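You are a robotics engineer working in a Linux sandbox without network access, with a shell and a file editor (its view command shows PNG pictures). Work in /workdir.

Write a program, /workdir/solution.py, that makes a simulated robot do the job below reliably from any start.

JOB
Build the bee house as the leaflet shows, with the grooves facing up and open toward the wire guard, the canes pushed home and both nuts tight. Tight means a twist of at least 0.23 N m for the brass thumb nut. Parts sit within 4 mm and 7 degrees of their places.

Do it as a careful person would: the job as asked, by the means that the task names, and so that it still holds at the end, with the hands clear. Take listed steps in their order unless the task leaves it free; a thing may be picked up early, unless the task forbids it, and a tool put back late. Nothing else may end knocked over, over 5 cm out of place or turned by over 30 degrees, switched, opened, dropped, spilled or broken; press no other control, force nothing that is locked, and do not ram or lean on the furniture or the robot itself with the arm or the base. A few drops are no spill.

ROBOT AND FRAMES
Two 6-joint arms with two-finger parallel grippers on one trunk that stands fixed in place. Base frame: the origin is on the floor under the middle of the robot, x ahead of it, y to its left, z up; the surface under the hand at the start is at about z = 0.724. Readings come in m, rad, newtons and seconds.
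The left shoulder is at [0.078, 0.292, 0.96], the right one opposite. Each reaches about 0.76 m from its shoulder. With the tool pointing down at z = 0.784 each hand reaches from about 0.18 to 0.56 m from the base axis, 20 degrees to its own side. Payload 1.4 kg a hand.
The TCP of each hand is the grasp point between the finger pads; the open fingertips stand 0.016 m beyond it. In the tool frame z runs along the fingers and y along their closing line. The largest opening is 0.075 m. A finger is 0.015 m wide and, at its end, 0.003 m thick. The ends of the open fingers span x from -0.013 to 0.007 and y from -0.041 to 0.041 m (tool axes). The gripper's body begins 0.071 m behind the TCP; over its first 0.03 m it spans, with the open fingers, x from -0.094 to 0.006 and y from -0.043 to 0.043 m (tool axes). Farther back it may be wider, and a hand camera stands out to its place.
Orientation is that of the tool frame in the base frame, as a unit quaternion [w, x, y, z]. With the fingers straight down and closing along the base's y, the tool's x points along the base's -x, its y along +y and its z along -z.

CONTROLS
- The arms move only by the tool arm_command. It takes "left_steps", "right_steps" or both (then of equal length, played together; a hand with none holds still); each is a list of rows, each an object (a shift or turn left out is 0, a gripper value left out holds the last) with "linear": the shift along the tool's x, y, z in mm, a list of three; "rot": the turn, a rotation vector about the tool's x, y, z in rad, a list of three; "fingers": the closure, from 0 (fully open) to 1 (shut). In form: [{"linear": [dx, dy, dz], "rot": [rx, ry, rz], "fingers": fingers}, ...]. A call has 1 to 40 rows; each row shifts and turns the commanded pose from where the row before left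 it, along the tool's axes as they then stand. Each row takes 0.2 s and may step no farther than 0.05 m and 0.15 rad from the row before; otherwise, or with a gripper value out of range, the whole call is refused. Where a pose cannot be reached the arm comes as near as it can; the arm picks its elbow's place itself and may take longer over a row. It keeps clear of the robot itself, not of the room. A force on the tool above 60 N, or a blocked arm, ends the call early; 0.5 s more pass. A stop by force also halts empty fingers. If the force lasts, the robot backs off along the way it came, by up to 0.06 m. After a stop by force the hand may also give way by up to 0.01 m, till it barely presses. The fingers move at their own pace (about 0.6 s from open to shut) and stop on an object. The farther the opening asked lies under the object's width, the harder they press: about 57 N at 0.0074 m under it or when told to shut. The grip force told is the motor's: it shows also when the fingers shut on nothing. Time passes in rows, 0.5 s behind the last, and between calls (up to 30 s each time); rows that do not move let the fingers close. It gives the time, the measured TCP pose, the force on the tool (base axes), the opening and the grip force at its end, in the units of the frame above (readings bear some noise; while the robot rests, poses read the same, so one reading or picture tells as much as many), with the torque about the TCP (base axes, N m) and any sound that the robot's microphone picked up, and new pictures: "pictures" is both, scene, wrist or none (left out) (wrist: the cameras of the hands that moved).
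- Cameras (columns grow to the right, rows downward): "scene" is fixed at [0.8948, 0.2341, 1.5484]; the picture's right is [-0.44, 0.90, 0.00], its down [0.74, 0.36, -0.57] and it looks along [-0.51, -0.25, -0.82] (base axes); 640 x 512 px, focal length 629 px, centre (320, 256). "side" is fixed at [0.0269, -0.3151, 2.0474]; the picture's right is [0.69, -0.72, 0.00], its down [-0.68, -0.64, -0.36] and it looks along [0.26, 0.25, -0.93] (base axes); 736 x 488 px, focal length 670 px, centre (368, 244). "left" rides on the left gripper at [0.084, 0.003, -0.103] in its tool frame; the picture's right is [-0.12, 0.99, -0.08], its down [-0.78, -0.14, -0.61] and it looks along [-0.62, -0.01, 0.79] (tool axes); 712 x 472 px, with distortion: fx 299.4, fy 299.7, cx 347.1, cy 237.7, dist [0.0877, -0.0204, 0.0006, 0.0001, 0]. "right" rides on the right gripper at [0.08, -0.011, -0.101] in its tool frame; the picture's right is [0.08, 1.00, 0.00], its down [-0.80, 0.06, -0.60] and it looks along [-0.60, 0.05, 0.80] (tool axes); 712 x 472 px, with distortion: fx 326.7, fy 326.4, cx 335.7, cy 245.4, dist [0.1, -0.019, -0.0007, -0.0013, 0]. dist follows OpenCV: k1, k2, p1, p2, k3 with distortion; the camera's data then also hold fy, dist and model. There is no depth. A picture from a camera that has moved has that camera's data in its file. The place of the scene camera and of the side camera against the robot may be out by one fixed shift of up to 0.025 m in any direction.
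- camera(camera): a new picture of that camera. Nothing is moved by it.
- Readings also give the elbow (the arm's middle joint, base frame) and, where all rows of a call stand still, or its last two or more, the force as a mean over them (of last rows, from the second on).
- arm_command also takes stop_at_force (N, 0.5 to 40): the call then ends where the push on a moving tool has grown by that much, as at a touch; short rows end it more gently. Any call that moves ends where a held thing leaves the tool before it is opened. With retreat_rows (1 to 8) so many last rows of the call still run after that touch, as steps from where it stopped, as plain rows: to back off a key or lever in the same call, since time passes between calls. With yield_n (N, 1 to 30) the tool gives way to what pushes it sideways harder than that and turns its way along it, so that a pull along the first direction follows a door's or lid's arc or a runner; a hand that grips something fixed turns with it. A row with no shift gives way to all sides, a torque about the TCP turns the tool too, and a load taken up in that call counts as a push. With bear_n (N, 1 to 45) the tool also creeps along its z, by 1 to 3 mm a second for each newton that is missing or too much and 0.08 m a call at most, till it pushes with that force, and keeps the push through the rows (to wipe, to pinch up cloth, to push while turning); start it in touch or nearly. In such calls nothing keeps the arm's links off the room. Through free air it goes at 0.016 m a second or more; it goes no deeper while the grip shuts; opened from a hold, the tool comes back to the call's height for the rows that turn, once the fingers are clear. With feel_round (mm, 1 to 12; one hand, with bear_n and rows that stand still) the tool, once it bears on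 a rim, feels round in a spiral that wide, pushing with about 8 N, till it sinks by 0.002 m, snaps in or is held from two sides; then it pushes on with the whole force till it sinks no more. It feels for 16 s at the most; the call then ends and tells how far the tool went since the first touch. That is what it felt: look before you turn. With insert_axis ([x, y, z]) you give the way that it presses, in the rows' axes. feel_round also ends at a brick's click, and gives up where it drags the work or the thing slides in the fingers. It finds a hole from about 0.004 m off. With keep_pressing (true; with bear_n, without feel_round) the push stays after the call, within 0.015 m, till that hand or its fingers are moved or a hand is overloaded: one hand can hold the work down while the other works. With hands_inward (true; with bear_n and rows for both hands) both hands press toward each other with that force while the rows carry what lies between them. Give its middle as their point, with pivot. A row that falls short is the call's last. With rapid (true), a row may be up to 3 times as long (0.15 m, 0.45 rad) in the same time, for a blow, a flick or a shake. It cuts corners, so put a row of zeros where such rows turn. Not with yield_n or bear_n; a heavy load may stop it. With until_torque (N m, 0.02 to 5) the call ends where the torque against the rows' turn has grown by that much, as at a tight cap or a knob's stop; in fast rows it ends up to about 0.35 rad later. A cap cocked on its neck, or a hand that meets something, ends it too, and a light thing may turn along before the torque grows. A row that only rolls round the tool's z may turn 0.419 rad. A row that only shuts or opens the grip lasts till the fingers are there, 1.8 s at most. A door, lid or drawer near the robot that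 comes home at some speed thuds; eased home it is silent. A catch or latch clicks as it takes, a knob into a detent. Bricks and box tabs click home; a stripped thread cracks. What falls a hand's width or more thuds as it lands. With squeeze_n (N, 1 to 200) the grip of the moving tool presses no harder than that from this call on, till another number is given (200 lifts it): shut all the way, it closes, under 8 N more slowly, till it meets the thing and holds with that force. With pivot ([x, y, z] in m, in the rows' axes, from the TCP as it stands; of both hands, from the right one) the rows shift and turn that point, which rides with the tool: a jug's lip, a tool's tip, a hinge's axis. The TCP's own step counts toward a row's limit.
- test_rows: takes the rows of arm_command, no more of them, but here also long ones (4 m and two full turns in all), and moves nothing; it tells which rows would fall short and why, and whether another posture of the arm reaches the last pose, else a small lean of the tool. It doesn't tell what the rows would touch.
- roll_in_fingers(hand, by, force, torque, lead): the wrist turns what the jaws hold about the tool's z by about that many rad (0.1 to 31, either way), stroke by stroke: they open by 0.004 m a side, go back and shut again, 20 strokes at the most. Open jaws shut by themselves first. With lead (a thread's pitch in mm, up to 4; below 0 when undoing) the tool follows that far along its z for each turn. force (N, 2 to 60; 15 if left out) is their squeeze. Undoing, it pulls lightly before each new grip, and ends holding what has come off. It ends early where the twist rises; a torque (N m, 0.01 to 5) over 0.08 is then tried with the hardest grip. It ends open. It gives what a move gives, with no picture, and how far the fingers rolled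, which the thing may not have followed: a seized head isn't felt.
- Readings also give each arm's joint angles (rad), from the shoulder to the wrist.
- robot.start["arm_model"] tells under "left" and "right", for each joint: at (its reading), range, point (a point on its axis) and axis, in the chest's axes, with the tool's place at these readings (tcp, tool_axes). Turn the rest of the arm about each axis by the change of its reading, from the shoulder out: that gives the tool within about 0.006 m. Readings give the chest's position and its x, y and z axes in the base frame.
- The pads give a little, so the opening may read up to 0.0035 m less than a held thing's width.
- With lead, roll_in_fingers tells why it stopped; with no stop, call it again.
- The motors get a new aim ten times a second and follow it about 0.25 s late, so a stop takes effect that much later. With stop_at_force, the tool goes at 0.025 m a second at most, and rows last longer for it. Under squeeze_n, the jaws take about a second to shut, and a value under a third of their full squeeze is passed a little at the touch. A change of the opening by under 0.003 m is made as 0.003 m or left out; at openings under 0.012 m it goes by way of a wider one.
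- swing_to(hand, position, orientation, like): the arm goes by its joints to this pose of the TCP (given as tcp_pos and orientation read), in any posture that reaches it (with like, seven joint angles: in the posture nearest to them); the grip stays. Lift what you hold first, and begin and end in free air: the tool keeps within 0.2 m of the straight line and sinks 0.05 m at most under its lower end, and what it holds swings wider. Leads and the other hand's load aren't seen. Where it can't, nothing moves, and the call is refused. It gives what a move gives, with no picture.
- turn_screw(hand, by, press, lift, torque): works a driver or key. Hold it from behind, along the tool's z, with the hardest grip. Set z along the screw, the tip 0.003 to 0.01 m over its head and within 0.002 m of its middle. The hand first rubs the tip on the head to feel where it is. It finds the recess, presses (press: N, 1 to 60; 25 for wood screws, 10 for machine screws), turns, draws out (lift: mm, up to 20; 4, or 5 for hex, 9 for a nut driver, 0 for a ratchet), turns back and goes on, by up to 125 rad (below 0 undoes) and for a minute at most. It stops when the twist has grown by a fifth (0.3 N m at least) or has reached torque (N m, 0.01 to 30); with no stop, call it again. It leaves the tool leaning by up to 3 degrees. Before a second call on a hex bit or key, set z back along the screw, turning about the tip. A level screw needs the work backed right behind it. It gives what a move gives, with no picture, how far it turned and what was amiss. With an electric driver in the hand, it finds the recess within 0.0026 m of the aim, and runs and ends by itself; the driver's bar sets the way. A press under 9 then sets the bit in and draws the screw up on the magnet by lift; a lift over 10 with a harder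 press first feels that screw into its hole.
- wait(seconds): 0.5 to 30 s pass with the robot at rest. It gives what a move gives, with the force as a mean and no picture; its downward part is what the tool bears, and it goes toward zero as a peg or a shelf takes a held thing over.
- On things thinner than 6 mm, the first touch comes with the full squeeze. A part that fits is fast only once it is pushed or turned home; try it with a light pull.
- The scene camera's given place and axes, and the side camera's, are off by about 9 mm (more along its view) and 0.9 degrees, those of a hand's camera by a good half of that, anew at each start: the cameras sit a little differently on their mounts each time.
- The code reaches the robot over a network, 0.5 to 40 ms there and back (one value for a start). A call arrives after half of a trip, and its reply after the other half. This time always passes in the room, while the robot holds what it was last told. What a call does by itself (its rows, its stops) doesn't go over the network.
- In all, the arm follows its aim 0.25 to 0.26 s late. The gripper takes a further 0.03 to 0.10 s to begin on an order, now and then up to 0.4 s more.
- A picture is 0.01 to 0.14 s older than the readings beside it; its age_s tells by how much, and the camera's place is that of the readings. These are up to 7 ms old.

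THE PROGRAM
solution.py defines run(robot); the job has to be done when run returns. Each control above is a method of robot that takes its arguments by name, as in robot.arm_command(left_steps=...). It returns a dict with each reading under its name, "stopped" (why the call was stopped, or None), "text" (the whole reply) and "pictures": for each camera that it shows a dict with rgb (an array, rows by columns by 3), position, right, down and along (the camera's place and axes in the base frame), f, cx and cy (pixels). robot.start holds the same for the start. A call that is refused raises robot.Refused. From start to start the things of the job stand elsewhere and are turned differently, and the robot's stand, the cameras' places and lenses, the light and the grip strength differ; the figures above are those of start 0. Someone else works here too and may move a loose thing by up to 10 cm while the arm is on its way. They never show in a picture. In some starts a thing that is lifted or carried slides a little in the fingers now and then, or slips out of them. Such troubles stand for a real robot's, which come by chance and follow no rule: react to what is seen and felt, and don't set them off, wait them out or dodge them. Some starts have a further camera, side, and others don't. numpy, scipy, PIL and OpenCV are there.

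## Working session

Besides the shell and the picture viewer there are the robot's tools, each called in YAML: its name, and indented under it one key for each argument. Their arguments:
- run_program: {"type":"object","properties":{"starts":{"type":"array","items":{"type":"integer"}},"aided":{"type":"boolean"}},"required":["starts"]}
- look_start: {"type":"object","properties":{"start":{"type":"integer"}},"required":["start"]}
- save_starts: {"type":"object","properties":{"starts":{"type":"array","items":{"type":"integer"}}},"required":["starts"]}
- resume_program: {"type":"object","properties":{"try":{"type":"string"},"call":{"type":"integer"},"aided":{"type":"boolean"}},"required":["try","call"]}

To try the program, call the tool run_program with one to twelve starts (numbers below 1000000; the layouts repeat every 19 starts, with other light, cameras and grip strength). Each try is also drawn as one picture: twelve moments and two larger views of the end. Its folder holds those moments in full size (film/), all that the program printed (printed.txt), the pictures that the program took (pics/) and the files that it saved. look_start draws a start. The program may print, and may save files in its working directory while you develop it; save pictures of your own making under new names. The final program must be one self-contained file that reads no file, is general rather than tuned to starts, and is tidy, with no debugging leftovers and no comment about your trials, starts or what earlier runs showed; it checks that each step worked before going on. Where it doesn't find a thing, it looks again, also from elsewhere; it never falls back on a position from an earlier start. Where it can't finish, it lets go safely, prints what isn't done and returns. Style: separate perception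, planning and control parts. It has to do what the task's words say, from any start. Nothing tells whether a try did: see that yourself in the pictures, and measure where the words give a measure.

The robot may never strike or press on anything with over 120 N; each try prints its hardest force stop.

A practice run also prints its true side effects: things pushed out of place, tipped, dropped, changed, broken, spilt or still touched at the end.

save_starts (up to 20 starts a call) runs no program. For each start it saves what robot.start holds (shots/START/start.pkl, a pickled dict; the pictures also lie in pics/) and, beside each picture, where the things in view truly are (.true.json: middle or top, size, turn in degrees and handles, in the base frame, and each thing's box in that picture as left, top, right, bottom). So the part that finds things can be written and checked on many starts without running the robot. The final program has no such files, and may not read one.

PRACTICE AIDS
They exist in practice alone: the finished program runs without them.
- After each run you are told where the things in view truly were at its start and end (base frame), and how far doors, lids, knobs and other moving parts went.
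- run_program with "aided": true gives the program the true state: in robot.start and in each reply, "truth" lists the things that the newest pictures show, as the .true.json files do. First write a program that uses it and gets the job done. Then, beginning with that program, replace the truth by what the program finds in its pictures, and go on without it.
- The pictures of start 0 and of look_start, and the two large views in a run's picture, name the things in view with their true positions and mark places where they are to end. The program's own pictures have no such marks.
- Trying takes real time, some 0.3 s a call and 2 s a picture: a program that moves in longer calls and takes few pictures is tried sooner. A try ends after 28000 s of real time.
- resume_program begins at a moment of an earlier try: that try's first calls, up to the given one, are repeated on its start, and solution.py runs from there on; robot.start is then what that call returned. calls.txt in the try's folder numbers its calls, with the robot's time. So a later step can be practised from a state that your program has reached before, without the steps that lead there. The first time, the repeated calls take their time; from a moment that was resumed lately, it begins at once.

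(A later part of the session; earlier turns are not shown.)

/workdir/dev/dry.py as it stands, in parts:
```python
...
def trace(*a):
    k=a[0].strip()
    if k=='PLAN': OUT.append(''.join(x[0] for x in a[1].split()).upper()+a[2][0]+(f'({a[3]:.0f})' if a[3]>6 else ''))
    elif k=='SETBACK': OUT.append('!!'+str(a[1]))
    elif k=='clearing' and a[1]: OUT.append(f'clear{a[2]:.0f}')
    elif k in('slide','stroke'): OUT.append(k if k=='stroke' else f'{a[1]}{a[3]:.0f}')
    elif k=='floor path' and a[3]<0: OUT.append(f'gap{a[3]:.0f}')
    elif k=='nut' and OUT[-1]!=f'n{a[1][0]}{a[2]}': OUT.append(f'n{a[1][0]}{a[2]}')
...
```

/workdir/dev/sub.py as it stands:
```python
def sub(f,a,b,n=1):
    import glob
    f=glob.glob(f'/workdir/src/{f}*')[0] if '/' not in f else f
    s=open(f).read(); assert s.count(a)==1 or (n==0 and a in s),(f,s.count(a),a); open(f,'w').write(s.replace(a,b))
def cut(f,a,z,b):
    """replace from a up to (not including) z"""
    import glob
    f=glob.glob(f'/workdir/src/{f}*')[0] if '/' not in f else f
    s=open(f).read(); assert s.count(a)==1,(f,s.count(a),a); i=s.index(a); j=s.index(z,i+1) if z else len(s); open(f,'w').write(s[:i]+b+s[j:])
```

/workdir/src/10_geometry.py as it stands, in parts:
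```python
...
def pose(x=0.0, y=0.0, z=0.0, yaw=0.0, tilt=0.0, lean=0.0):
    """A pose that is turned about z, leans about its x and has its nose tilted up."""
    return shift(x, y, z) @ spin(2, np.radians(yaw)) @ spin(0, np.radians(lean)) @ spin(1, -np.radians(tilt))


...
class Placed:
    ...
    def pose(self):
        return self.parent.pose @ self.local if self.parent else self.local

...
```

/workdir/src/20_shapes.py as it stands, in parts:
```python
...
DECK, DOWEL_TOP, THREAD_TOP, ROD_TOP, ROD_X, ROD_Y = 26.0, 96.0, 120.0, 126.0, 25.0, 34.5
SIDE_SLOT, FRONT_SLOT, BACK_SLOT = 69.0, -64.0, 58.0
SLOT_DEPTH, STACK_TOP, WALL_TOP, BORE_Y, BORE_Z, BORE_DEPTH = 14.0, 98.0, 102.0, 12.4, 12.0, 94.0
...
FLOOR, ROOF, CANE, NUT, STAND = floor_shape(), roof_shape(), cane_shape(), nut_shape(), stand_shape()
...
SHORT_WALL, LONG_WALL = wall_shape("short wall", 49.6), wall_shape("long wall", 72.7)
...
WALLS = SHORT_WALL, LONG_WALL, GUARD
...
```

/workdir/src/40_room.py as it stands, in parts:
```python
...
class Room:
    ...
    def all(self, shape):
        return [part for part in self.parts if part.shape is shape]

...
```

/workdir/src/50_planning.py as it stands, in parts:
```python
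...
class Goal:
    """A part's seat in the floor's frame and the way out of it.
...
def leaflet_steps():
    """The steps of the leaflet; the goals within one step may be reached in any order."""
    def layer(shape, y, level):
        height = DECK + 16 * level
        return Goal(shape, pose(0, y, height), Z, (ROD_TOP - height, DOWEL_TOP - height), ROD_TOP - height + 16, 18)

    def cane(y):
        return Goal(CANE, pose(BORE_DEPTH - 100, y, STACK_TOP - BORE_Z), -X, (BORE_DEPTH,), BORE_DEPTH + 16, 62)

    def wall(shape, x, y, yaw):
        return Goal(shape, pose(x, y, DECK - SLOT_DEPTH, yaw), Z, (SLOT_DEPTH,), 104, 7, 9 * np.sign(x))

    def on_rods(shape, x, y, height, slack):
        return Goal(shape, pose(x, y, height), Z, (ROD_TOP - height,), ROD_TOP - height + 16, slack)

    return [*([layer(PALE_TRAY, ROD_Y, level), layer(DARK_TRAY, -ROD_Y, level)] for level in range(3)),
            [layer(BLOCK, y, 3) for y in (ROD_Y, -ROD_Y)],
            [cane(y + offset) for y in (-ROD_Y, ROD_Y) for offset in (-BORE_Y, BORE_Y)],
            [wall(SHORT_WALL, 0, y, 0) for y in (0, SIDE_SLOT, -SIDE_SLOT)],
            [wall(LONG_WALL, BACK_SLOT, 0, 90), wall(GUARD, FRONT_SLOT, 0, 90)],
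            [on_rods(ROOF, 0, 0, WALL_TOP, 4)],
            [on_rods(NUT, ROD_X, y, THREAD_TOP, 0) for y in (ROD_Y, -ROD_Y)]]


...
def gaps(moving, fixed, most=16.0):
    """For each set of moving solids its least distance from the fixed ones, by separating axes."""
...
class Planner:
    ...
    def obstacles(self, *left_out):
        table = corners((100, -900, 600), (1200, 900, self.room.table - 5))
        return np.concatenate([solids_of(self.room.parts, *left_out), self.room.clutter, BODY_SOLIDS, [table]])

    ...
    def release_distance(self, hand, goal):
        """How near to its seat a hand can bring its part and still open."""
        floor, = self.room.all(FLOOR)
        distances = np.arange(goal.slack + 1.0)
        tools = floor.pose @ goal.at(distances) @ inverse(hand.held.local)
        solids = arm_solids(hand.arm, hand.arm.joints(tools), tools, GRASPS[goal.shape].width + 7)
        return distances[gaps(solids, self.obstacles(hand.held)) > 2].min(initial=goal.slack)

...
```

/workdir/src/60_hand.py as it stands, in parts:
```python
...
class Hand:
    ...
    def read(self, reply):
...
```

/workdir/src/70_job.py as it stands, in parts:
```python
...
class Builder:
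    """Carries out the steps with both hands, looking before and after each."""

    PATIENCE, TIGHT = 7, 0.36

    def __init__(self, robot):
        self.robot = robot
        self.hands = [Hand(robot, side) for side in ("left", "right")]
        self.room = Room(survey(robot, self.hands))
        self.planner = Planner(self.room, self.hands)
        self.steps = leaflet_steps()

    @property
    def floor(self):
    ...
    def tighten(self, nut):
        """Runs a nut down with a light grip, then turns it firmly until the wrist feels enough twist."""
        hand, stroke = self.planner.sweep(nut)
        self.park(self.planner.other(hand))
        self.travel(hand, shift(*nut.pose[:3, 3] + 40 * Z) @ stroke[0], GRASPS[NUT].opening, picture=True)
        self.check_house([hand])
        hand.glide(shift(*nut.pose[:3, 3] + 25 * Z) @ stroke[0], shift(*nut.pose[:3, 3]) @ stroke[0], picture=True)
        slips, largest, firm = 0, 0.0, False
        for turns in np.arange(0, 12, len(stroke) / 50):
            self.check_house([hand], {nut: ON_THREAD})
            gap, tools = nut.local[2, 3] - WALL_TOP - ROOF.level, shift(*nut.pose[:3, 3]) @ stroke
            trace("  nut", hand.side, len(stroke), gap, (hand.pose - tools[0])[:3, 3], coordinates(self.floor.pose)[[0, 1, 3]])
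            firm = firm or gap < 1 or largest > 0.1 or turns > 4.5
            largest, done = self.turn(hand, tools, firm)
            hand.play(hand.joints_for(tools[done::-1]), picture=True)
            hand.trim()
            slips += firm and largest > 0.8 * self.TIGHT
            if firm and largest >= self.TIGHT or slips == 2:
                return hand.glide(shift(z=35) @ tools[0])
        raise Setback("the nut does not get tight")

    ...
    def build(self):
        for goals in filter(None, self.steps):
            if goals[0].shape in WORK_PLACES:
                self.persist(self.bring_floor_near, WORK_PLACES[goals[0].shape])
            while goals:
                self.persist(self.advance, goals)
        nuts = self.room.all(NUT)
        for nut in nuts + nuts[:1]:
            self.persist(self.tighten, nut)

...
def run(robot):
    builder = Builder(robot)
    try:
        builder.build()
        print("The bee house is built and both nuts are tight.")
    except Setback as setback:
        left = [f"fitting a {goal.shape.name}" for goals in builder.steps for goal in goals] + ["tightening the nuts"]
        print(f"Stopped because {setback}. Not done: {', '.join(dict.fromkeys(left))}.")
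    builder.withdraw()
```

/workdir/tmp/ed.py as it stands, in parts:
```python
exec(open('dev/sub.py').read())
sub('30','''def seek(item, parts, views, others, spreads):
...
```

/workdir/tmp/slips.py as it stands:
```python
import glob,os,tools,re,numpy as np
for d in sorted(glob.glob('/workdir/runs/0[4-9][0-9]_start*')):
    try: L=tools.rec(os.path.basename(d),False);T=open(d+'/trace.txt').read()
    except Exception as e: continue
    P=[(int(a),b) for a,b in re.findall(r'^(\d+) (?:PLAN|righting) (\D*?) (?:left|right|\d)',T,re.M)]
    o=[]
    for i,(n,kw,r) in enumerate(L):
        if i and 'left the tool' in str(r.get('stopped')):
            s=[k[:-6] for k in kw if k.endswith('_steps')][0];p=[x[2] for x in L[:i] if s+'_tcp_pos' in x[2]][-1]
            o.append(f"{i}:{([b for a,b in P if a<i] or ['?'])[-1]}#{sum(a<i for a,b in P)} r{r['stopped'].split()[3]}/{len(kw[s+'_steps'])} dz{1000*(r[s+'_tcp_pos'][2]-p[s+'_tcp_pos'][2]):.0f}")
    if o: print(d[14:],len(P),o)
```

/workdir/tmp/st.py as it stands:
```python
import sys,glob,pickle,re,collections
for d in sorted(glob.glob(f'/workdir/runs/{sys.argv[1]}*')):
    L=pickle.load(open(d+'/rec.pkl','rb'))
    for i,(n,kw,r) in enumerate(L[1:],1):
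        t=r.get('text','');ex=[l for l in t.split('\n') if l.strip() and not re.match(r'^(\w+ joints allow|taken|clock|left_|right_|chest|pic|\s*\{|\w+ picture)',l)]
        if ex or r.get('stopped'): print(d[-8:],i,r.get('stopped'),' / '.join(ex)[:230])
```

View /workdir/tmp/a.png

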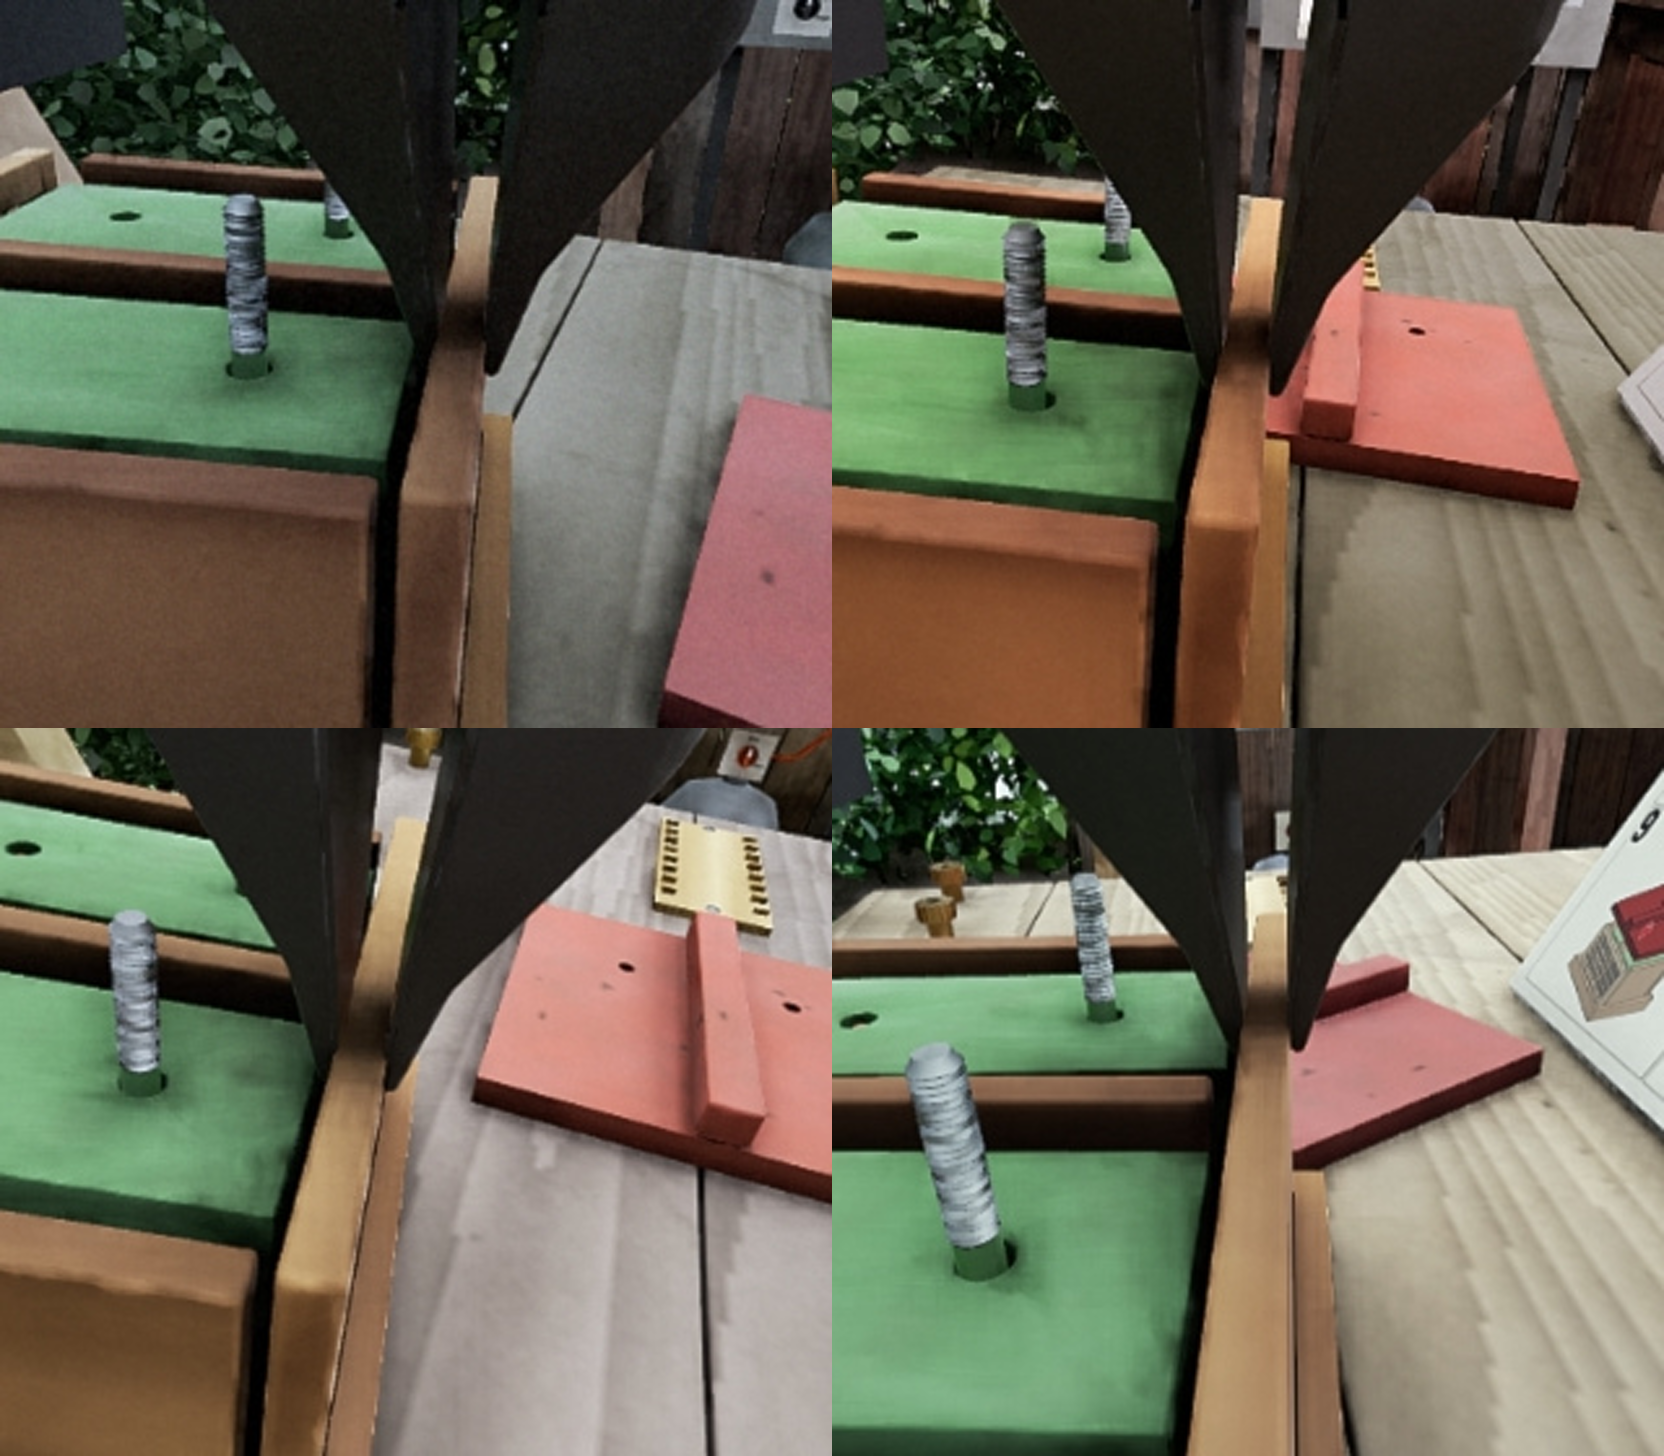

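```bash
cd /workdir && python3 - <<'P'
exec(open('dev/sub.py').read())
sub('50','''    def wall(shape, x, y, yaw):
        return Goal(shape, pose(x, y, DECK - SLOT_DEPTH, yaw), Z, (SLOT_DEPTH,), 104, 7, 9 * np.sign(x))
''','''    def wall(shape, x, y, yaw, slack=7):
        return Goal(shape, pose(x, y, DECK - SLOT_DEPTH, yaw), Z, (SLOT_DEPTH,), 104, slack, 9 * np.sign(x))
''')
sub('50','wall(LONG_WALL, BACK_SLOT, 0, 90)','wall(LONG_WALL, BACK_SLOT, 0, 90, slack=10)')
sub('50','''        """How near to its seat a hand can bring its part and still open."""''','''        """How near to its seat a hand can bring its part and still open without jolting the house."""''')
sub('50','''        return distances[gaps(solids, self.obstacles(hand.held)) > 2].min(initial=goal.slack)''','''        free = gaps(solids, self.obstacles(hand.held)) > (4.5 if goal.shape in WALLS else 2)
        return distances[free].min(initial=goal.slack)''')
sub('70','''        slips, largest, firm = 0, 0.0, False
        for turns in np.arange(0, 12, len(stroke) / 50):
''','''        slips, largest = 0, 0.0
        for _ in range(600 // len(stroke)):
''')
sub('70','''            firm = firm or gap < 1 or largest > 0.1 or turns > 4.5
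''','''            firm = self.free_turns[nut] <= 0 or gap < 1 or largest > 0.1
            self.free_turns[nut] = 0 if firm else self.free_turns[nut] - len(stroke) / 50
''')
sub('70','''        self.steps = leaflet_steps()
''','''        self.steps = leaflet_steps()
        self.free_turns = {}
''')
sub('70','''        nuts = self.room.all(NUT)
''','''        nuts = self.room.all(NUT)
        self.free_turns = dict.fromkeys(nuts, self.FREE_TURNS)
''')
sub('70','''    PATIENCE, TIGHT = 7, 0.36
''','''    PATIENCE = 7  # setbacks that one step may have
    FREE_TURNS = 4.5  # turns that a nut surely runs before it meets the roof
    TIGHT = 0.36  # N m as the wrist reads it, with room for the friction of its joint
''')
P
./tr 063_start158 | grep -v "worth\|trim" | awk '$1>=236 && $1<=252' | cut -c1-150;  ./ov 063_start158 0.44 o0238_l o0242_l o0247_l k0241_left k0246_left 2>&1 | tail -1; ls runs/063_start158 | grep "^[ok]02[345]" | tr '\n' ' '
```

```text
236     look r [0.62 -1.1 0.33] *flor:0.88/287 *cane:0.54/23 cack:0.86/133 cack:0.90/99 roof:0.67/104
236    placed 0.54 [1.1 -0.07 -0.03 -0.04 0.80 -0.00]
236 PLAN cane left 1.19 [491.8 366.9 9.1] [-43.6 -0.00 10.0]
237     look l [-0.93 -0.36 0.27] *cane:0.83/79 roof:0.84/335 nuut:0.79/65
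238    at grip [1.7 1.6 0.55]
239    width 18.50
241 SETBACK the grasp of the cane failed
241 PLAN cane left 3.52 [491.9 367.2 9.1] [-39.7 -0.00 -15.0]
242     look l [0.18 0.60 0.53] *cane:0.83/76 roof:0.88/335 nuut:0.81/63
243    at grip [2.9 0.24 0.25]
244    width 18.70
246 SETBACK the grasp of the cane failed
246 PLAN cane left 6.91 [491.6 366.9 9.2] [-11.6 -0.00 10.0]
247     look l [-0.91 -0.07 -0.10] *cane:0.82/82 roof:0.81/318 nuut:0.77/69
248    at grip [0.35 0.91 -0.32]
249    width 10.40
252     look l [0.11 0.62 -0.86] *cane:0.66/52 *flor:0.87/204 roof:0.81/272 cack:0.78/70 loll:0.76/71
252    hover [-1.8 -0.36 1.1 0.46 -0.78 0.04] grasp [-11.6 0.67 11.2 -0.26 10.7 -0.16]
TypeError: 'NoneType' object is not subscriptable
k0232_left.jpg k0234_right.jpg k0235_right.jpg k0236_right.jpg k0237_left.jpg k0242_left.jpg k0247_left.jpg k0252_left.jpg k0254_left.jpg k0257_left.jpg k0259_right.jpg o0232_l.jpg o0234_r.jpg o0235_r.jpg o0236_r.jpg o0237_l.jpg o0242_l.jpg o0247_l.jpg o0252_l.jpg o0254_l.jpg o0257_l.jpg o0259_r.jpg 
```

```bash
cd /workdir && ./ov 063_start158 0.9 o0237_l:400:300:1100:944 o0242_l:400:300:1100:944 o0247_l:400:300:1100:944
```

```text
(no output)
```

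View /workdir/tmp/a.png

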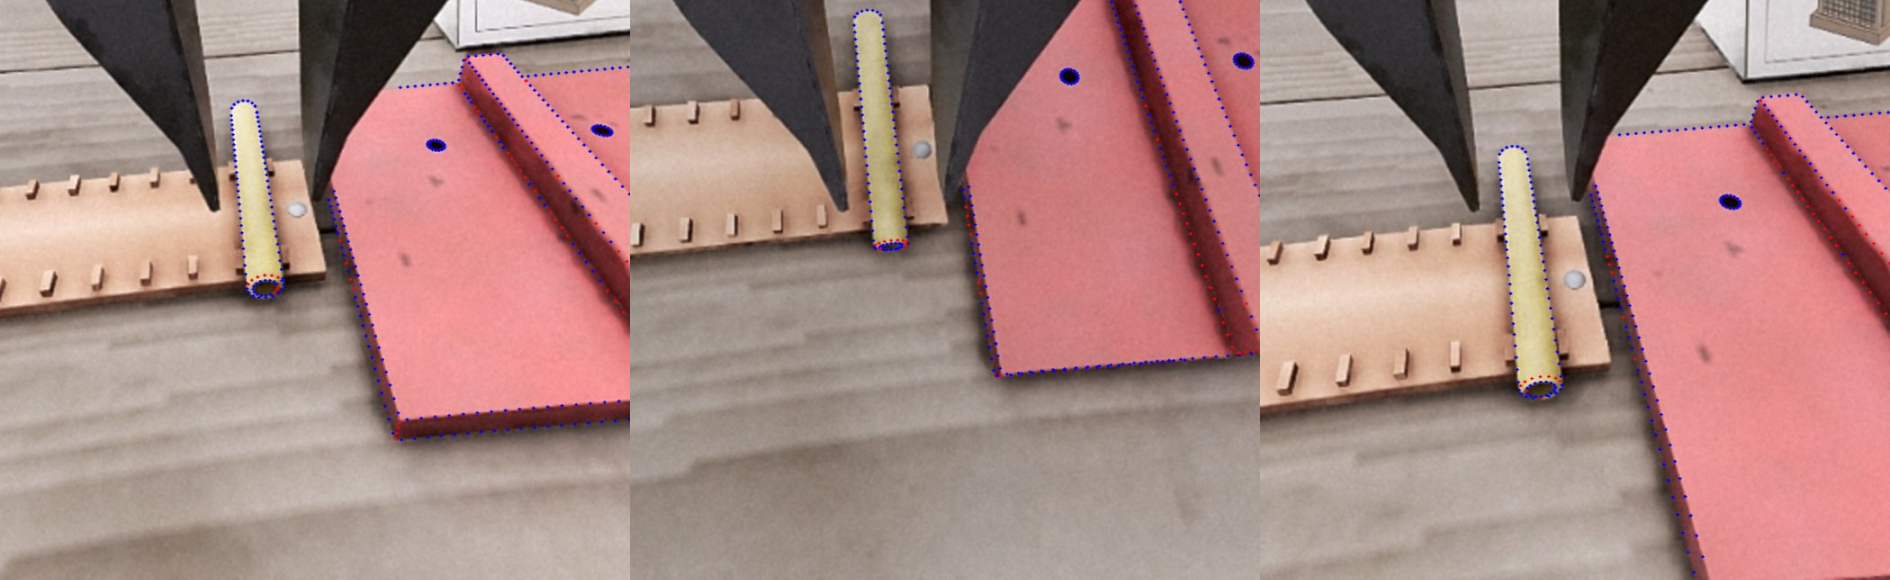

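```bash
cd /workdir && ./mk full && ./dry 4 | tail -2 && ./py tmp/slips.py | tail -30 | cut -c1-170
```

```text
2465 solution.py
4 OK 336 68s PTr DTr PTr DTr PTr DTr(9) DTr CBr CBl(8) CBr strokex2 @416,-132,-11 Clx4 stroke @375,-5,1 SWrx3 WGr LWr Rr Nl Nl(14) Nr nl31 nr30 nl31
046_start13 22 ['377:nut#22 r13/13 dz-13']
046_start4 2 ['25:dark tray#2 r6/21 dz75']
046_start6 25 ['138:cane block#13 r5/5 dz36']
047_start18 0 ['105:?#0 r5/9 dz55']
051_start81 27 ['138:cane block#13 r7/17 dz115']
051_start87 36 ['20:dark tray#2 r5/5 dz36']
051_start91 32 ['359:nut#29 r5/5 dz35']
052_start83 28 ['408:nut#28 r19/31 dz-6']
055_start101 23 ['464:nut#23 r25/31 dz-10', '469:nut#23 r15/31 dz-4', '551:nut#23 r27/31 dz-4']
056_start96 26 ['34:dark tray#3 r5/5 dz37']
057_start113 12 ['24:dark tray#2 r5/5 dz36']
059_start133 29 ['59:dark tray#5 r5/5 dz37', '251:short wall#19 r5/9 dz70', '365:nut#27 r5/5 dz35']
063_start153 31 ['141:cane block#14 r5/5 dz37', '276:short wall#25 r5/9 dz67']
063_start156 23 ['48:dark tray#4 r5/5 dz37']
063_start157 26 ['495:nut#26 r31/31 dz5']
063_start158 29 ['157:cane block#11 r5/5 dz39', '365:nut#27 r5/5 dz35']
```

run_program:
  starts: [159,160,161,162,163,164]

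```text
start 159: the program ran to its end; ended at 1427 s after 535 calls; force stops 0; side effects: none; picture: runs/066_start159/film.png
truly, at the start (base frame, m): bee house floor middle [0.452, 0.001, 0.784], turned -86.0 degrees; pale nest tray middle [0.266, 0.355, 0.729], turned 53.0 degrees; pale nest tray middle [0.293, 0.076, 0.729], turned -110.0 degrees; pale nest tray middle [0.26, 0.168, 0.729], turned -61.0 degrees; dark nest tray middle [0.257, 0.255, 0.729], turned -87.0 degrees; dark nest tray middle [0.282, -0.344, 0.729], turned 157.0 degrees; dark nest tray middle [0.279, -0.108, 0.729], turned -61.0 degrees; cane block middle [0.283, -0.224, 0.733], turned 92.0 degrees; cane block middle [0.283, -0.026, 0.733], turned 120.0 degrees; bamboo cane middle [0.419, 0.433, 0.733], turned -84.0 degrees; bamboo cane middle [0.423, 0.403, 0.733], turned -84.0 degrees; bamboo cane middle [0.426, 0.37, 0.733], turned -84.0 degrees; bamboo cane middle [0.429, 0.338, 0.733], turned -84.0 degrees; short wall middle [0.471, -0.113, 0.772], turned 6.0 degrees; long wall middle [0.474, -0.141, 0.772], turned 6.0 degrees; short wall middle [0.477, -0.169, 0.772], turned 6.0 degrees
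truly, at the end (base frame, m): bee house floor middle [0.378, -0.005, 0.784], turned -91.0 degrees; pale nest tray middle [0.383, 0.029, 0.771], turned -91.0 degrees; pale nest tray middle [0.382, 0.029, 0.755], turned -91.0 degrees; pale nest tray middle [0.383, 0.029, 0.787], turned -92.0 degrees; dark nest tray middle [0.381, -0.04, 0.787], turned -91.0 degrees; dark nest tray middle [0.381, -0.04, 0.755], turned -91.0 degrees; dark nest tray middle [0.381, -0.039, 0.771], turned -91.0 degrees; cane block middle [0.381, -0.039, 0.807], turned -90.0 degrees; cane block middle [0.382, 0.029, 0.807], turned -93.0 degrees; bamboo cane middle [0.375, -0.052, 0.807], turned -90.0 degrees; bamboo cane middle [0.377, 0.042, 0.807], turned -92.0 degrees; bamboo cane middle [0.375, -0.027, 0.807], turned -90.0 degrees; bamboo cane middle [0.376, 0.018, 0.807], turned -93.0 degrees; short wall middle [0.383, 0.064, 0.778], turned -1.0 degrees; long wall middle [0.44, -0.006, 0.778], turned 89.0 degrees; short wall middle [0.38, -0.074, 0.778], turned -1.0 degrees
The bee house is built and both nuts are tight.
real 2473 in calls 2281 calls 536

start 160: the program ran to its end; ended at 1489 s after 550 calls; force stops 0; side effects: none; picture: runs/066_start160/film.png
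truly, at the start (base frame, m): bee house floor middle [0.52, -0.135, 0.79], turned -90.0 degrees; pale nest tray middle [0.402, 0.123, 0.735], turned 85.0 degrees; pale nest tray middle [0.294, -0.341, 0.735], turned 90.0 degrees; pale nest tray middle [0.247, -0.445, 0.735], turned 137.0 degrees; dark nest tray middle [0.31, -0.068, 0.735], turned -178.0 degrees; dark nest tray middle [0.402, -0.052, 0.735], turned -175.0 degrees; dark nest tray middle [0.303, -0.245, 0.735], turned 94.0 degrees; cane block middle [0.343, 0.048, 0.739], turned -96.0 degrees; cane block middle [0.479, 0.25, 0.739], turned 140.0 degrees; bamboo cane middle [0.603, 0.284, 0.739], turned -100.0 degrees; bamboo cane middle [0.599, 0.253, 0.739], turned -100.0 degrees; bamboo cane middle [0.591, 0.221, 0.739], turned -100.0 degrees; bamboo cane middle [0.586, 0.189, 0.739], turned -100.0 degrees; short wall middle [0.502, -0.256, 0.778], turned -10.0 degrees; long wall middle [0.497, -0.284, 0.778], turned -10.0 degrees; short wall middle [0.493, -0.312, 0.778], turned -10.0 degrees
truly, at the end (base frame, m): bee house floor middle [0.368, -0.024, 0.79], turned -92.0 degrees; pale nest tray middle [0.373, 0.011, 0.777], turned -93.0 degrees; pale nest tray middle [0.372, 0.011, 0.793], turned -93.0 degrees; pale nest tray middle [0.372, 0.011, 0.761], turned -92.0 degrees; dark nest tray middle [0.37, -0.058, 0.777], turned -92.0 degrees; dark nest tray middle [0.37, -0.058, 0.793], turned -92.0 degrees; dark nest tray middle [0.37, -0.058, 0.761], turned -92.0 degrees; cane block middle [0.37, -0.058, 0.813], turned -92.0 degrees; cane block middle [0.373, 0.011, 0.813], turned -91.0 degrees; bamboo cane middle [0.364, -0.045, 0.813], turned -92.0 degrees; bamboo cane middle [0.363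, -0.07, 0.812], turned -92.0 degrees; bamboo cane middle [0.367, -0.001, 0.812], turned -91.0 degrees; bamboo cane middle [0.367, 0.024, 0.812], turned -90.0 degrees; short wall middle [0.374, 0.045, 0.784], turned -2.0 degrees; long wall middle [0.43, -0.025, 0.784], turned 88.0 degrees; short wall middle [0.372, -0.024, 0.784], turned -2.0 degrees
The bee house is built and both nuts are tight.
real 2341 in calls 2131 calls 551

start 161: the program ran to its end; ended at 1411 s after 491 calls; force stops 0; side effects: none; picture: runs/066_start161/film.png
truly, at the start (base frame, m): bee house floor middle [0.424, -0.13, 0.78], turned -97.0 degrees; pale nest tray middle [0.259, -0.292, 0.725], turned -96.0 degrees; pale nest tray middle [0.265, 0.044, 0.725], turned -95.0 degrees; pale nest tray middle [0.247, -0.161, 0.725], turned 101.0 degrees; dark nest tray middle [0.256, 0.113, 0.725], turned -94.0 degrees; dark nest tray middle [0.232, -0.502, 0.725], turned 18.0 degrees; dark nest tray middle [0.249, -0.032, 0.725], turned 73.0 degrees; cane block middle [0.279, -0.387, 0.729], turned 160.0 degrees; cane block middle [0.242, 0.201, 0.729], turned -96.0 degrees; bamboo cane middle [0.471, 0.281, 0.729], turned -94.0 degrees; bamboo cane middle [0.468, 0.249, 0.729], turned -94.0 degrees; bamboo cane middle [0.466, 0.216, 0.729], turned -94.0 degrees; bamboo cane middle [0.464, 0.184, 0.729], turned -94.0 degrees; short wall middle [0.43, -0.268, 0.768], turned -4.0 degrees; long wall middle [0.428, -0.296, 0.768], turned -4.0 degrees; short wall middle [0.426, -0.324, 0.768], turned -4.0 degrees
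truly, at the end (base frame, m): bee house floor middle [0.374, -0.111, 0.78], turned -120.0 degrees; pale nest tray middle [0.395, -0.082, 0.783], turned -119.0 degrees; pale nest tray middle [0.395, -0.083, 0.751], turned -120.0 degrees; pale nest tray middle [0.394, -0.082, 0.767], turned -120.0 degrees; dark nest tray middle [0.361, -0.143, 0.767], turned -121.0 degrees; dark nest tray middle [0.36, -0.142, 0.783], turned -120.0 degrees; dark nest tray middle [0.36, -0.142, 0.751], turned -120.0 degrees; cane block middle [0.361, -0.142, 0.803], turned -120.0 degrees; cane block middle [0.395, -0.082, 0.803], turned -119.0 degrees; bamboo cane middle [0.349, -0.15, 0.802], turned -120.0 degrees; bamboo cane middle [0.384, -0.09, 0.802], turned -119.0 degrees; bamboo cane middle [0.362, -0.128, 0.802], turned -119.0 degrees; bamboo cane middle [0.395, -0.069, 0.802], turned -119.0 degrees; short wall middle [0.343, -0.172, 0.774], turned -30.0 degrees; long wall middle [0.428, -0.141, 0.774], turned 60.0 degrees; short wall middle [0.377, -0.112, 0.774], turned -30.0 degrees
The bee house is built and both nuts are tight.
real 2394 in calls 2107 calls 492

start 162: the program ran to its end; ended at 1379 s after 508 calls; force stops 0; side effects: none; picture: runs/066_start162/film.png
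truly, at the start (base frame, m): bee house floor middle [0.406, -0.04, 0.781], turned -87.0 degrees; pale nest tray middle [0.319, -0.33, 0.726], turned -87.0 degrees; pale nest tray middle [0.262, -0.236, 0.726], turned -81.0 degrees; pale nest tray middle [0.206, 0.086, 0.726], turned -88.0 degrees; dark nest tray middle [0.26, 0.164, 0.726], turned -75.0 degrees; dark nest tray middle [0.278, -0.486, 0.726], turned -153.0 degrees; dark nest tray middle [0.259, 0.244, 0.726], turned -85.0 degrees; cane block middle [0.241, -0.018, 0.73], turned -57.0 degrees; cane block middle [0.265, -0.119, 0.73], turned -31.0 degrees; bamboo cane middle [0.393, 0.375, 0.73], turned -83.0 degrees; bamboo cane middle [0.396, 0.345, 0.73], turned -83.0 degrees; bamboo cane middle [0.4, 0.312, 0.73], turned -83.0 degrees; bamboo cane middle [0.411, 0.281, 0.73], turned -85.0 degrees; short wall middle [0.451, -0.171, 0.769], turned 7.0 degrees; long wall middle [0.454, -0.199, 0.769], turned 7.0 degrees; short wall middle [0.457, -0.226, 0.769], turned 7.0 degrees
truly, at the end (base frame, m): bee house floor middle [0.381, -0.029, 0.781], turned -93.0 degrees; pale nest tray middle [0.387, 0.006, 0.752], turned -93.0 degrees; pale nest tray middle [0.386, 0.006, 0.768], turned -93.0 degrees; pale nest tray middle [0.386, 0.006, 0.784], turned -93.0 degrees; dark nest tray middle [0.382, -0.064, 0.784], turned -93.0 degrees; dark nest tray middle [0.383, -0.063, 0.752], turned -93.0 degrees; dark nest tray middle [0.382, -0.063, 0.768], turned -93.0 degrees; cane block middle [0.386, 0.006, 0.804], turned -92.0 degrees; cane block middle [0.383, -0.063, 0.804], turned -92.0 degrees; bamboo cane middle [0.38, -0.006, 0.804], turned -92.0 degrees; bamboo cane middle [0.381, 0.018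, 0.804], turned -92.0 degrees; bamboo cane middle [0.376, -0.075, 0.804], turned -92.0 degrees; short wall middle [0.385, -0.029, 0.775], turned -3.0 degrees; long wall middle [0.442, -0.031, 0.775], turned 87.0 degrees; short wall middle [0.388, 0.04, 0.775], turned -3.0 degrees; wire guard middle [0.321, -0.026, 0.775], turned 87.0 degrees
The bee house is built and both nuts are tight.
real 2285 in calls 2088 calls 509

start 163: the program ran to its end; ended at 1499 s after 533 calls; force stops 0; side effects: none; picture: runs/066_start163/film.png
truly, at the start (base frame, m): bee house floor middle [0.438, -0.113, 0.782], turned -92.0 degrees; pale nest tray middle [0.35, 0.197, 0.727], turned 114.0 degrees; pale nest tray middle [0.247, -0.257, 0.727], turned -108.0 degrees; pale nest tray middle [0.243, -0.392, 0.727], turned -65.0 degrees; dark nest tray middle [0.262, 0.112, 0.727], turned -90.0 degrees; dark nest tray middle [0.483, -0.415, 0.727], turned 93.0 degrees; dark nest tray middle [0.289, -0.151, 0.727], turned -131.0 degrees; cane block middle [0.257, -0.038, 0.731], turned -115.0 degrees; cane block middle [0.315, 0.042, 0.731], turned 109.0 degrees; bamboo cane middle [0.48, 0.292, 0.73], turned -92.0 degrees; bamboo cane middle [0.479, 0.261, 0.73], turned -92.0 degrees; bamboo cane middle [0.478, 0.228, 0.73], turned -92.0 degrees; bamboo cane middle [0.477, 0.196, 0.73], turned -92.0 degrees; short wall middle [0.456, -0.257, 0.77], turned -2.0 degrees; long wall middle [0.455, -0.285, 0.77], turned -2.0 degrees; short wall middle [0.454, -0.313, 0.77], turned -2.0 degrees
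truly, at the end (base frame, m): bee house floor middle [0.381, -0.093, 0.782], turned -95.0 degrees; pale nest tray middle [0.388, -0.058, 0.753], turned -95.0 degrees; pale nest tray middle [0.387, -0.059, 0.785], turned -97.0 degrees; pale nest tray middle [0.388, -0.059, 0.769], turned -95.0 degrees; dark nest tray middle [0.381, -0.127, 0.769], turned -95.0 degrees; dark nest tray middle [0.381, -0.127, 0.785], turned -95.0 degrees; dark nest tray middle [0.381, -0.128, 0.753], turned -95.0 degrees; cane block middle [0.381, -0.127, 0.805], turned -95.0 degrees; cane block middle [0.388, -0.059, 0.805], turned -97.0 degrees; bamboo cane middle [0.383, -0.046, 0.804], turned -96.0 degrees; bamboo cane middle [0.376, -0.114, 0.804], turned -94.0 degrees; bamboo cane middle [0.38, -0.071, 0.804], turned -97.0 degrees; bamboo cane middle [0.375, -0.139, 0.804], turned -95.0 degrees; short wall middle [0.39, -0.024, 0.776], turned -5.0 degrees; long wall middle [0.442, -0.099, 0.775], turned 85.0 degrees; short wall middle [0.384, -0.093, 0.775], turned -5.0 degrees
The bee house is built and both nuts are tight.
real 2440 in calls 2185 calls 534

start 164: the program ran to its end; ended at 1290 s after 507 calls; force stops 0; side effects: none; picture: runs/066_start164/film.png
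truly, at the start (base frame, m): bee house floor middle [0.547, -0.027, 0.791], turned -85.0 degrees; pale nest tray middle [0.421, 0.37, 0.736], turned -102.0 degrees; pale nest tray middle [0.345, -0.316, 0.736], turned -77.0 degrees; pale nest tray middle [0.357, 0.061, 0.736], turned -114.0 degrees; dark nest tray middle [0.338, -0.145, 0.736], turned -93.0 degrees; dark nest tray middle [0.353, -0.044, 0.736], turned -6.0 degrees; dark nest tray middle [0.341, -0.214, 0.736], turned -97.0 degrees; cane block middle [0.352, 0.141, 0.74], turned 87.0 degrees; cane block middle [0.37, 0.225, 0.74], turned 86.0 degrees; bamboo cane middle [0.577, 0.41, 0.739], turned -93.0 degrees; bamboo cane middle [0.582, 0.378, 0.739], turned -94.0 degrees; bamboo cane middle [0.58, 0.346, 0.739], turned -93.0 degrees; bamboo cane middle [0.55, 0.317, 0.739], turned -94.0 degrees; short wall middle [0.541, -0.138, 0.779], turned -3.0 degrees; long wall middle [0.54, -0.166, 0.779], turned -3.0 degrees; short wall middle [0.538, -0.194, 0.779], turned -3.0 degrees
truly, at the end (base frame, m): bee house floor middle [0.364, -0.014, 0.791], turned -96.0 degrees; pale nest tray middle [0.371, 0.02, 0.778], turned -96.0 degrees; pale nest tray middle [0.371, 0.02, 0.794], turned -96.0 degrees; pale nest tray middle [0.371, 0.02, 0.762], turned -96.0 degrees; dark nest tray middle [0.364, -0.048, 0.778], turned -96.0 degrees; dark nest tray middle [0.364, -0.049, 0.762], turned -96.0 degrees; dark nest tray middle [0.364, -0.048, 0.794], turned -94.0 degrees; cane block middle [0.364, -0.048, 0.814], turned -94.0 degrees; cane block middle [0.371, 0.02, 0.814], turned -95.0 degrees; bamboo cane middle [0.359, -0.035, 0.813], turned -95.0 degrees; bamboo cane middle [0.357, -0.06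, 0.813], turned -95.0 degrees; bamboo cane middle [0.364, 0.009, 0.813], turned -95.0 degrees; bamboo cane middle [0.366, 0.033, 0.813], turned -95.0 degrees; short wall middle [0.368, -0.014, 0.784], turned -6.0 degrees; long wall middle [0.425, -0.02, 0.785], turned 84.0 degrees; short wall middle [0.375, 0.055, 0.784], turned -6.0 degrees
The bee house is built and both nuts are tight.
real 2215 in calls 2063 calls 508
```

```bash
cd /workdir; ./sm 066; ./py tmp/rel.py | tail -6; python3 tmp/st.py 066 | cut -c1-200; ./tr 066_start161 | grep "nut \(left\|right\) [0-9][0-9] \|floor \[" | cut -c1-100
```

```text
066_start159 | 8:DTr f1 f1 | 20:PTl f1 f1 | 33:DTr f1 f1 | 46:PTl(9) | 54:PTl f2 f1 | 72:DTl(9) | 80:DTr f1 f1 | 93:PTl(9) | 102:PTl f2 f1 | 118:CBl f1 f1 | 130:CBr(8) 
   !!134 the cane block is turned otherwise than planned | 139:CBl f1 f1 | 152:drag | 161:Cl f1 P | 175:Cl f1 P | 189:Cl f1 P | 202:Cl f1 P | 216:drag | 225:SWr f1 | 236:SWr f1 | 247:SWr f1 | 258:WGr f1 P | 273:LWr f1 | 285:Rl(7) | 293:Rl f1 | 308:Nl f1 | 322:Nl(9) | 330:Nr f1 396:N8=0.00 411:N1=0.03 423:N1=0.48 482:N9=0.02 495:N1=0.40 520:N1=0.21 530:N1=0.38
066_start160 | 8:PTr f1 f1 | 20:DTr(8) 
   !!25 the right hand was held up | 27:DTr(9) | 35:DTr f2 f1 | 51:PTl(9) | 59:PTr 
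   !!65 the right hand was held up | 67:PTr 
   !!73 the right hand was held up | 75:PTr f1 f1 | 88:DTl(8) | 97:DTr f1 f1 | 110:PTr(9) | 118:PTr f1 f1 | 130:DTl(9) | 139:DTr f1 f1 | 152:CBr f1 f1 | 164:CBl(8) | 172:CBr f1 f1 | 185:drag | 193:Cl f1 P | 208:Cl f1 P | 223:Cl f1 P | 238:Cl f1 P | 253:drag | 261:SWr f1 | 272:SWr f1 | 283:SWr f1 P | 297:WGr f1 P | 311:LWr f1 P | 325:Rr(20) | 333:Rl f2 | 353:Nl f2 | 372:Nl f3 450:N9=0.05 464:N1=0.42 523:N9=0.00 533:N1=0.52 545:N1=0.43
066_start161 | 8:DTr f1 f1 | 20:PTr f1 f1 | 32:DTr(7) f1 f1 | 44:PTl(10) f1 f1 | 57:PTl(inf) shove | 61:PTr(8) f2 f1 | 78:DTl(inf) pick 
   !!78 no free way for the right hand | 78:DTl(inf) pick | 88:DTr f1 f1 | 100:CBr f1 f1 | 112:CBl(9) | 120:CBr f1 f1 | 133:Cl f1 P | 148:Cl f1 P | 163:Cl f1 P | 178:Cl f1 P | 193:drag | 201:SWr f1 | 212:SWr f1 | 223:SWr f1 | 234:WGr f1 P | 248:LWr f1 | 259:Rr f1 | 273:Nl(7) | 282:Nr f1 | 297:Nl(8) | 306:Nr f5 392:N9=0.12 401:N1=0.36 456:N8=0.01 471:N1=0.18 477:N1=0.36 486:N1=0.37
066_start162 | 8:DTr f2 f1 | 25:PTr f2 f1 | 41:DTl(9) | 49:DTl f1 f1 | 62:PTr(11) | 71:PTr f1 f1 | 83:DTl(9) 
   !!88 the dark tray has been moved | 88:DTl(11) | 97:DTl f1 f1 | 109:PTr(11) | 118:PTr f1 f1 | 130:CBr f1 f1 | 142:CBl(8) | 151:CBr f1 f1 | 172:drag | 181:Cl f1 P | 195:Cl f1 P | 208:Cl f1 P | 222:Cl f1 P | 237:drag | 245:SWr f1 | 256:SWr f1 | 267:SWr f1 | 278:WGr f1 | 289:LWr f1 | 300:Rl(7) f1 | 315:Nl f4 | 340:Nl f1 411:N9=-0.03 423:N1=0.38 482:N9=0.02 493:N1=0.50 503:N1=0.39
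066_start163 | 8:DTr 
   !!12 the right hand was held up | 14:DTr f1 f1 | 26:PTl(8) 
   !!31 the left hand was held up | 33:PTr f1 f1 | 46:DTr(5) f1 f1 | 58:PTr(9) | 66:PTr f2 f1 | 82:PTr(20) shove | 86:PTr(9) | 94:PTr f1 f1 | 106:DTl(inf) shove 
   !!112 the dark tray has been moved | 112:DTl(inf) shove | 116:DTr(15) | 125:DTl f1 f1 | 138:CBr 
   !!140 the cane block is turned otherwise than planned | 140:CBl(8) | 149:CBr f1 f1 | 162:CBr(8) | 170:CBr f1 f1 | 182:drag | 191:Cl f1 P | 206:Cl f1 P | 221:Cl f1 P | 236:Cl f1 P | 251:drag | 259:SWr f1 | 270:SWr f1 | 281:SWr f1 | 292:WGr f1 P | 306:LWr f1 | 317:Rl(8) f1 | 332:Nl f1 | 347:Nl(8) | 355:Nr 
   !!360 the right hand was held up | 362:Nr f1 430:N9=0.04 446:N1=0.48 503:N9=0.04 518:N1=0.38 528:N1=0.44
066_start164 | 8:DTr f2 f1 | 24:PTr f1 f1 | 36:DTr f1 f1 | 48:PTl f1 f1 | 61:DTr f1 f1 | 74:PTr f1 f1 | 86:CBl(8) | 95:CBr f1 f1 | 108:CBl(8) | 116:CBr f1 f1 | 129:drag | 137:Cl f1 P | 151:Cl f1 P | 164:Cl f1 P | 178:Cl 
   !!182 the cane has been moved | 182:Cl f1 P | 197:drag | 205:SWr f1 | 216:SWr f1 | 227:SWr(15) f1 | 238:WGr f1 P | 252:LWr f1 P | 266:Rl f1 | 281:Nl f3 | 304:Nl f6 388:N8=0.03 403:N1=0.02 415:N1=0.45 469:N8=0.02 484:N1=0.06 493:N1=0.38 502:N1=0.38
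066_start159 9.5 8.5 -1.2 5.0
066_start160 9.5 8.3 -0.7 1.5
066_start161 9.5 10.2 -0.5 2.0
066_start162 9.5 11.0 -0.7 1.3
066_start163 9.5 7.5 -0.9 2.4
066_start164 9.5 9.0 -1.1 4.4
start160 25 stopped in row 16 (right hand): the held thing left the tool; the commanded pose is now the measured one stopped in row 16 (right hand): the held thing left the tool; the commanded pose is
start160 65 stopped in row 7 (right hand): the held thing left the tool; the commanded pose is now the measured one stopped in row 7 (right hand): the held thing left the tool; the commanded pose is n
start160 73 stopped in row 6 (right hand): the held thing left the tool; the commanded pose is now the measured one stopped in row 6 (right hand): the held thing left the tool; the commanded pose is n
start163 12 stopped in row 5 (right hand): the held thing left the tool; the commanded pose is now the measured one stopped in row 5 (right hand): the held thing left the tool; the commanded pose is n
start163 31 stopped in row 26 (left hand): the held thing left the tool; the commanded pose is now the measured one stopped in row 26 (left hand): the held thing left the tool; the commanded pose is n
start163 360 stopped in row 5 (right hand): the held thing left the tool; the commanded pose is now the measured one stopped in row 5 (right hand): the held thing left the tool; the commanded pose is 
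201    floor [377.6 -124.2 721.3 -12.3 0.03 -0.07]
340   nut right 31 6.07 [0.33 0.28 0.69] [377.0 -124.1 -12.3]
345   nut right 31 5.41 [0.43 1.2 0.82] [377.2 -124.4 -12.5]
350   nut right 31 4.68 [-0.43 -0.19 1.00] [377.3 -124.5 -12.5]
355   nut right 31 4.22 [0.92 0.42 -0.17] [377.1 -124.8 -12.6]
360   nut right 31 3.65 [-0.18 0.55 0.98] [377.1 -124.9 -12.5]
365   nut right 31 2.89 [-0.35 -0.03 1.0] [377.0 -124.7 -12.5]
370   nut right 31 2.24 [-0.32 0.16 0.80] [377.3 -124.7 -12.7]
375   nut right 31 1.70 [0.32 0.59 -0.37] [377.1 -124.8 -12.7]
380   nut right 31 1.08 [-0.91 0.29 0.97] [377.4 -125.0 -12.8]
395   nut right 31 0.53 [0.28 0.00 -1.5] [377.1 -125.0 -12.8]
409   nut right 31 5.32 [0.47 0.53 -1.2] [371.5 -112.7 -24.5]
414   nut right 31 4.64 [-0.97 2.5 0.06] [371.8 -112.7 -24.5]
419   nut right 31 4.05 [-0.29 1.3 0.80] [371.8 -112.6 -24.6]
424   nut right 31 3.36 [-1.4 0.05 0.42] [372.1 -112.6 -24.7]
429   nut right 31 2.66 [0.12 1.2 0.44] [371.8 -112.8 -24.8]
434   nut right 31 1.98 [-0.97 0.01 -0.65] [371.8 -112.9 -24.8]
439   nut right 31 1.30 [0.32 -0.72 -0.48] [371.6 -113.2 -24.9]
444   nut right 31 0.72 [0.20 -0.19 -0.29] [371.4 -113.2 -24.9]
459   nut right 31 0.00 [-0.47 0.14 1.4] [370.9 -113.2 -25.0]
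474   nut right 31 -0.58 [1.3 1.9 0.31] [370.2 -113.2 -26.1]
483   nut right 31 -0.40 [-0.19 0.06 0.19] [370.5 -114.7 -26.3]
```

```bash
cd /workdir && python3 - <<'P'
exec(open('dev/sub.py').read())
sub('70','''    except Setback as setback:
        left = [f"fitting a {goal.shape.name}" for goals in builder.steps for goal in goals] + ["tightening the nuts"]
        print(f"Stopped because {setback}. Not done: {', '.join(dict.fromkeys(left))}.")
''','''    except Exception as reason:
        left = [f"fitting a {goal.shape.name}" for goals in builder.steps for goal in goals] + ["tightening the nuts"]
        print(f"Stopped: {reason}. Not done: {', '.join(dict.fromkeys(left))}.")
        trace("Traceback", _tb.format_exc(-3))
''')
P
./mk full
```

```text
2466 solution.py
```

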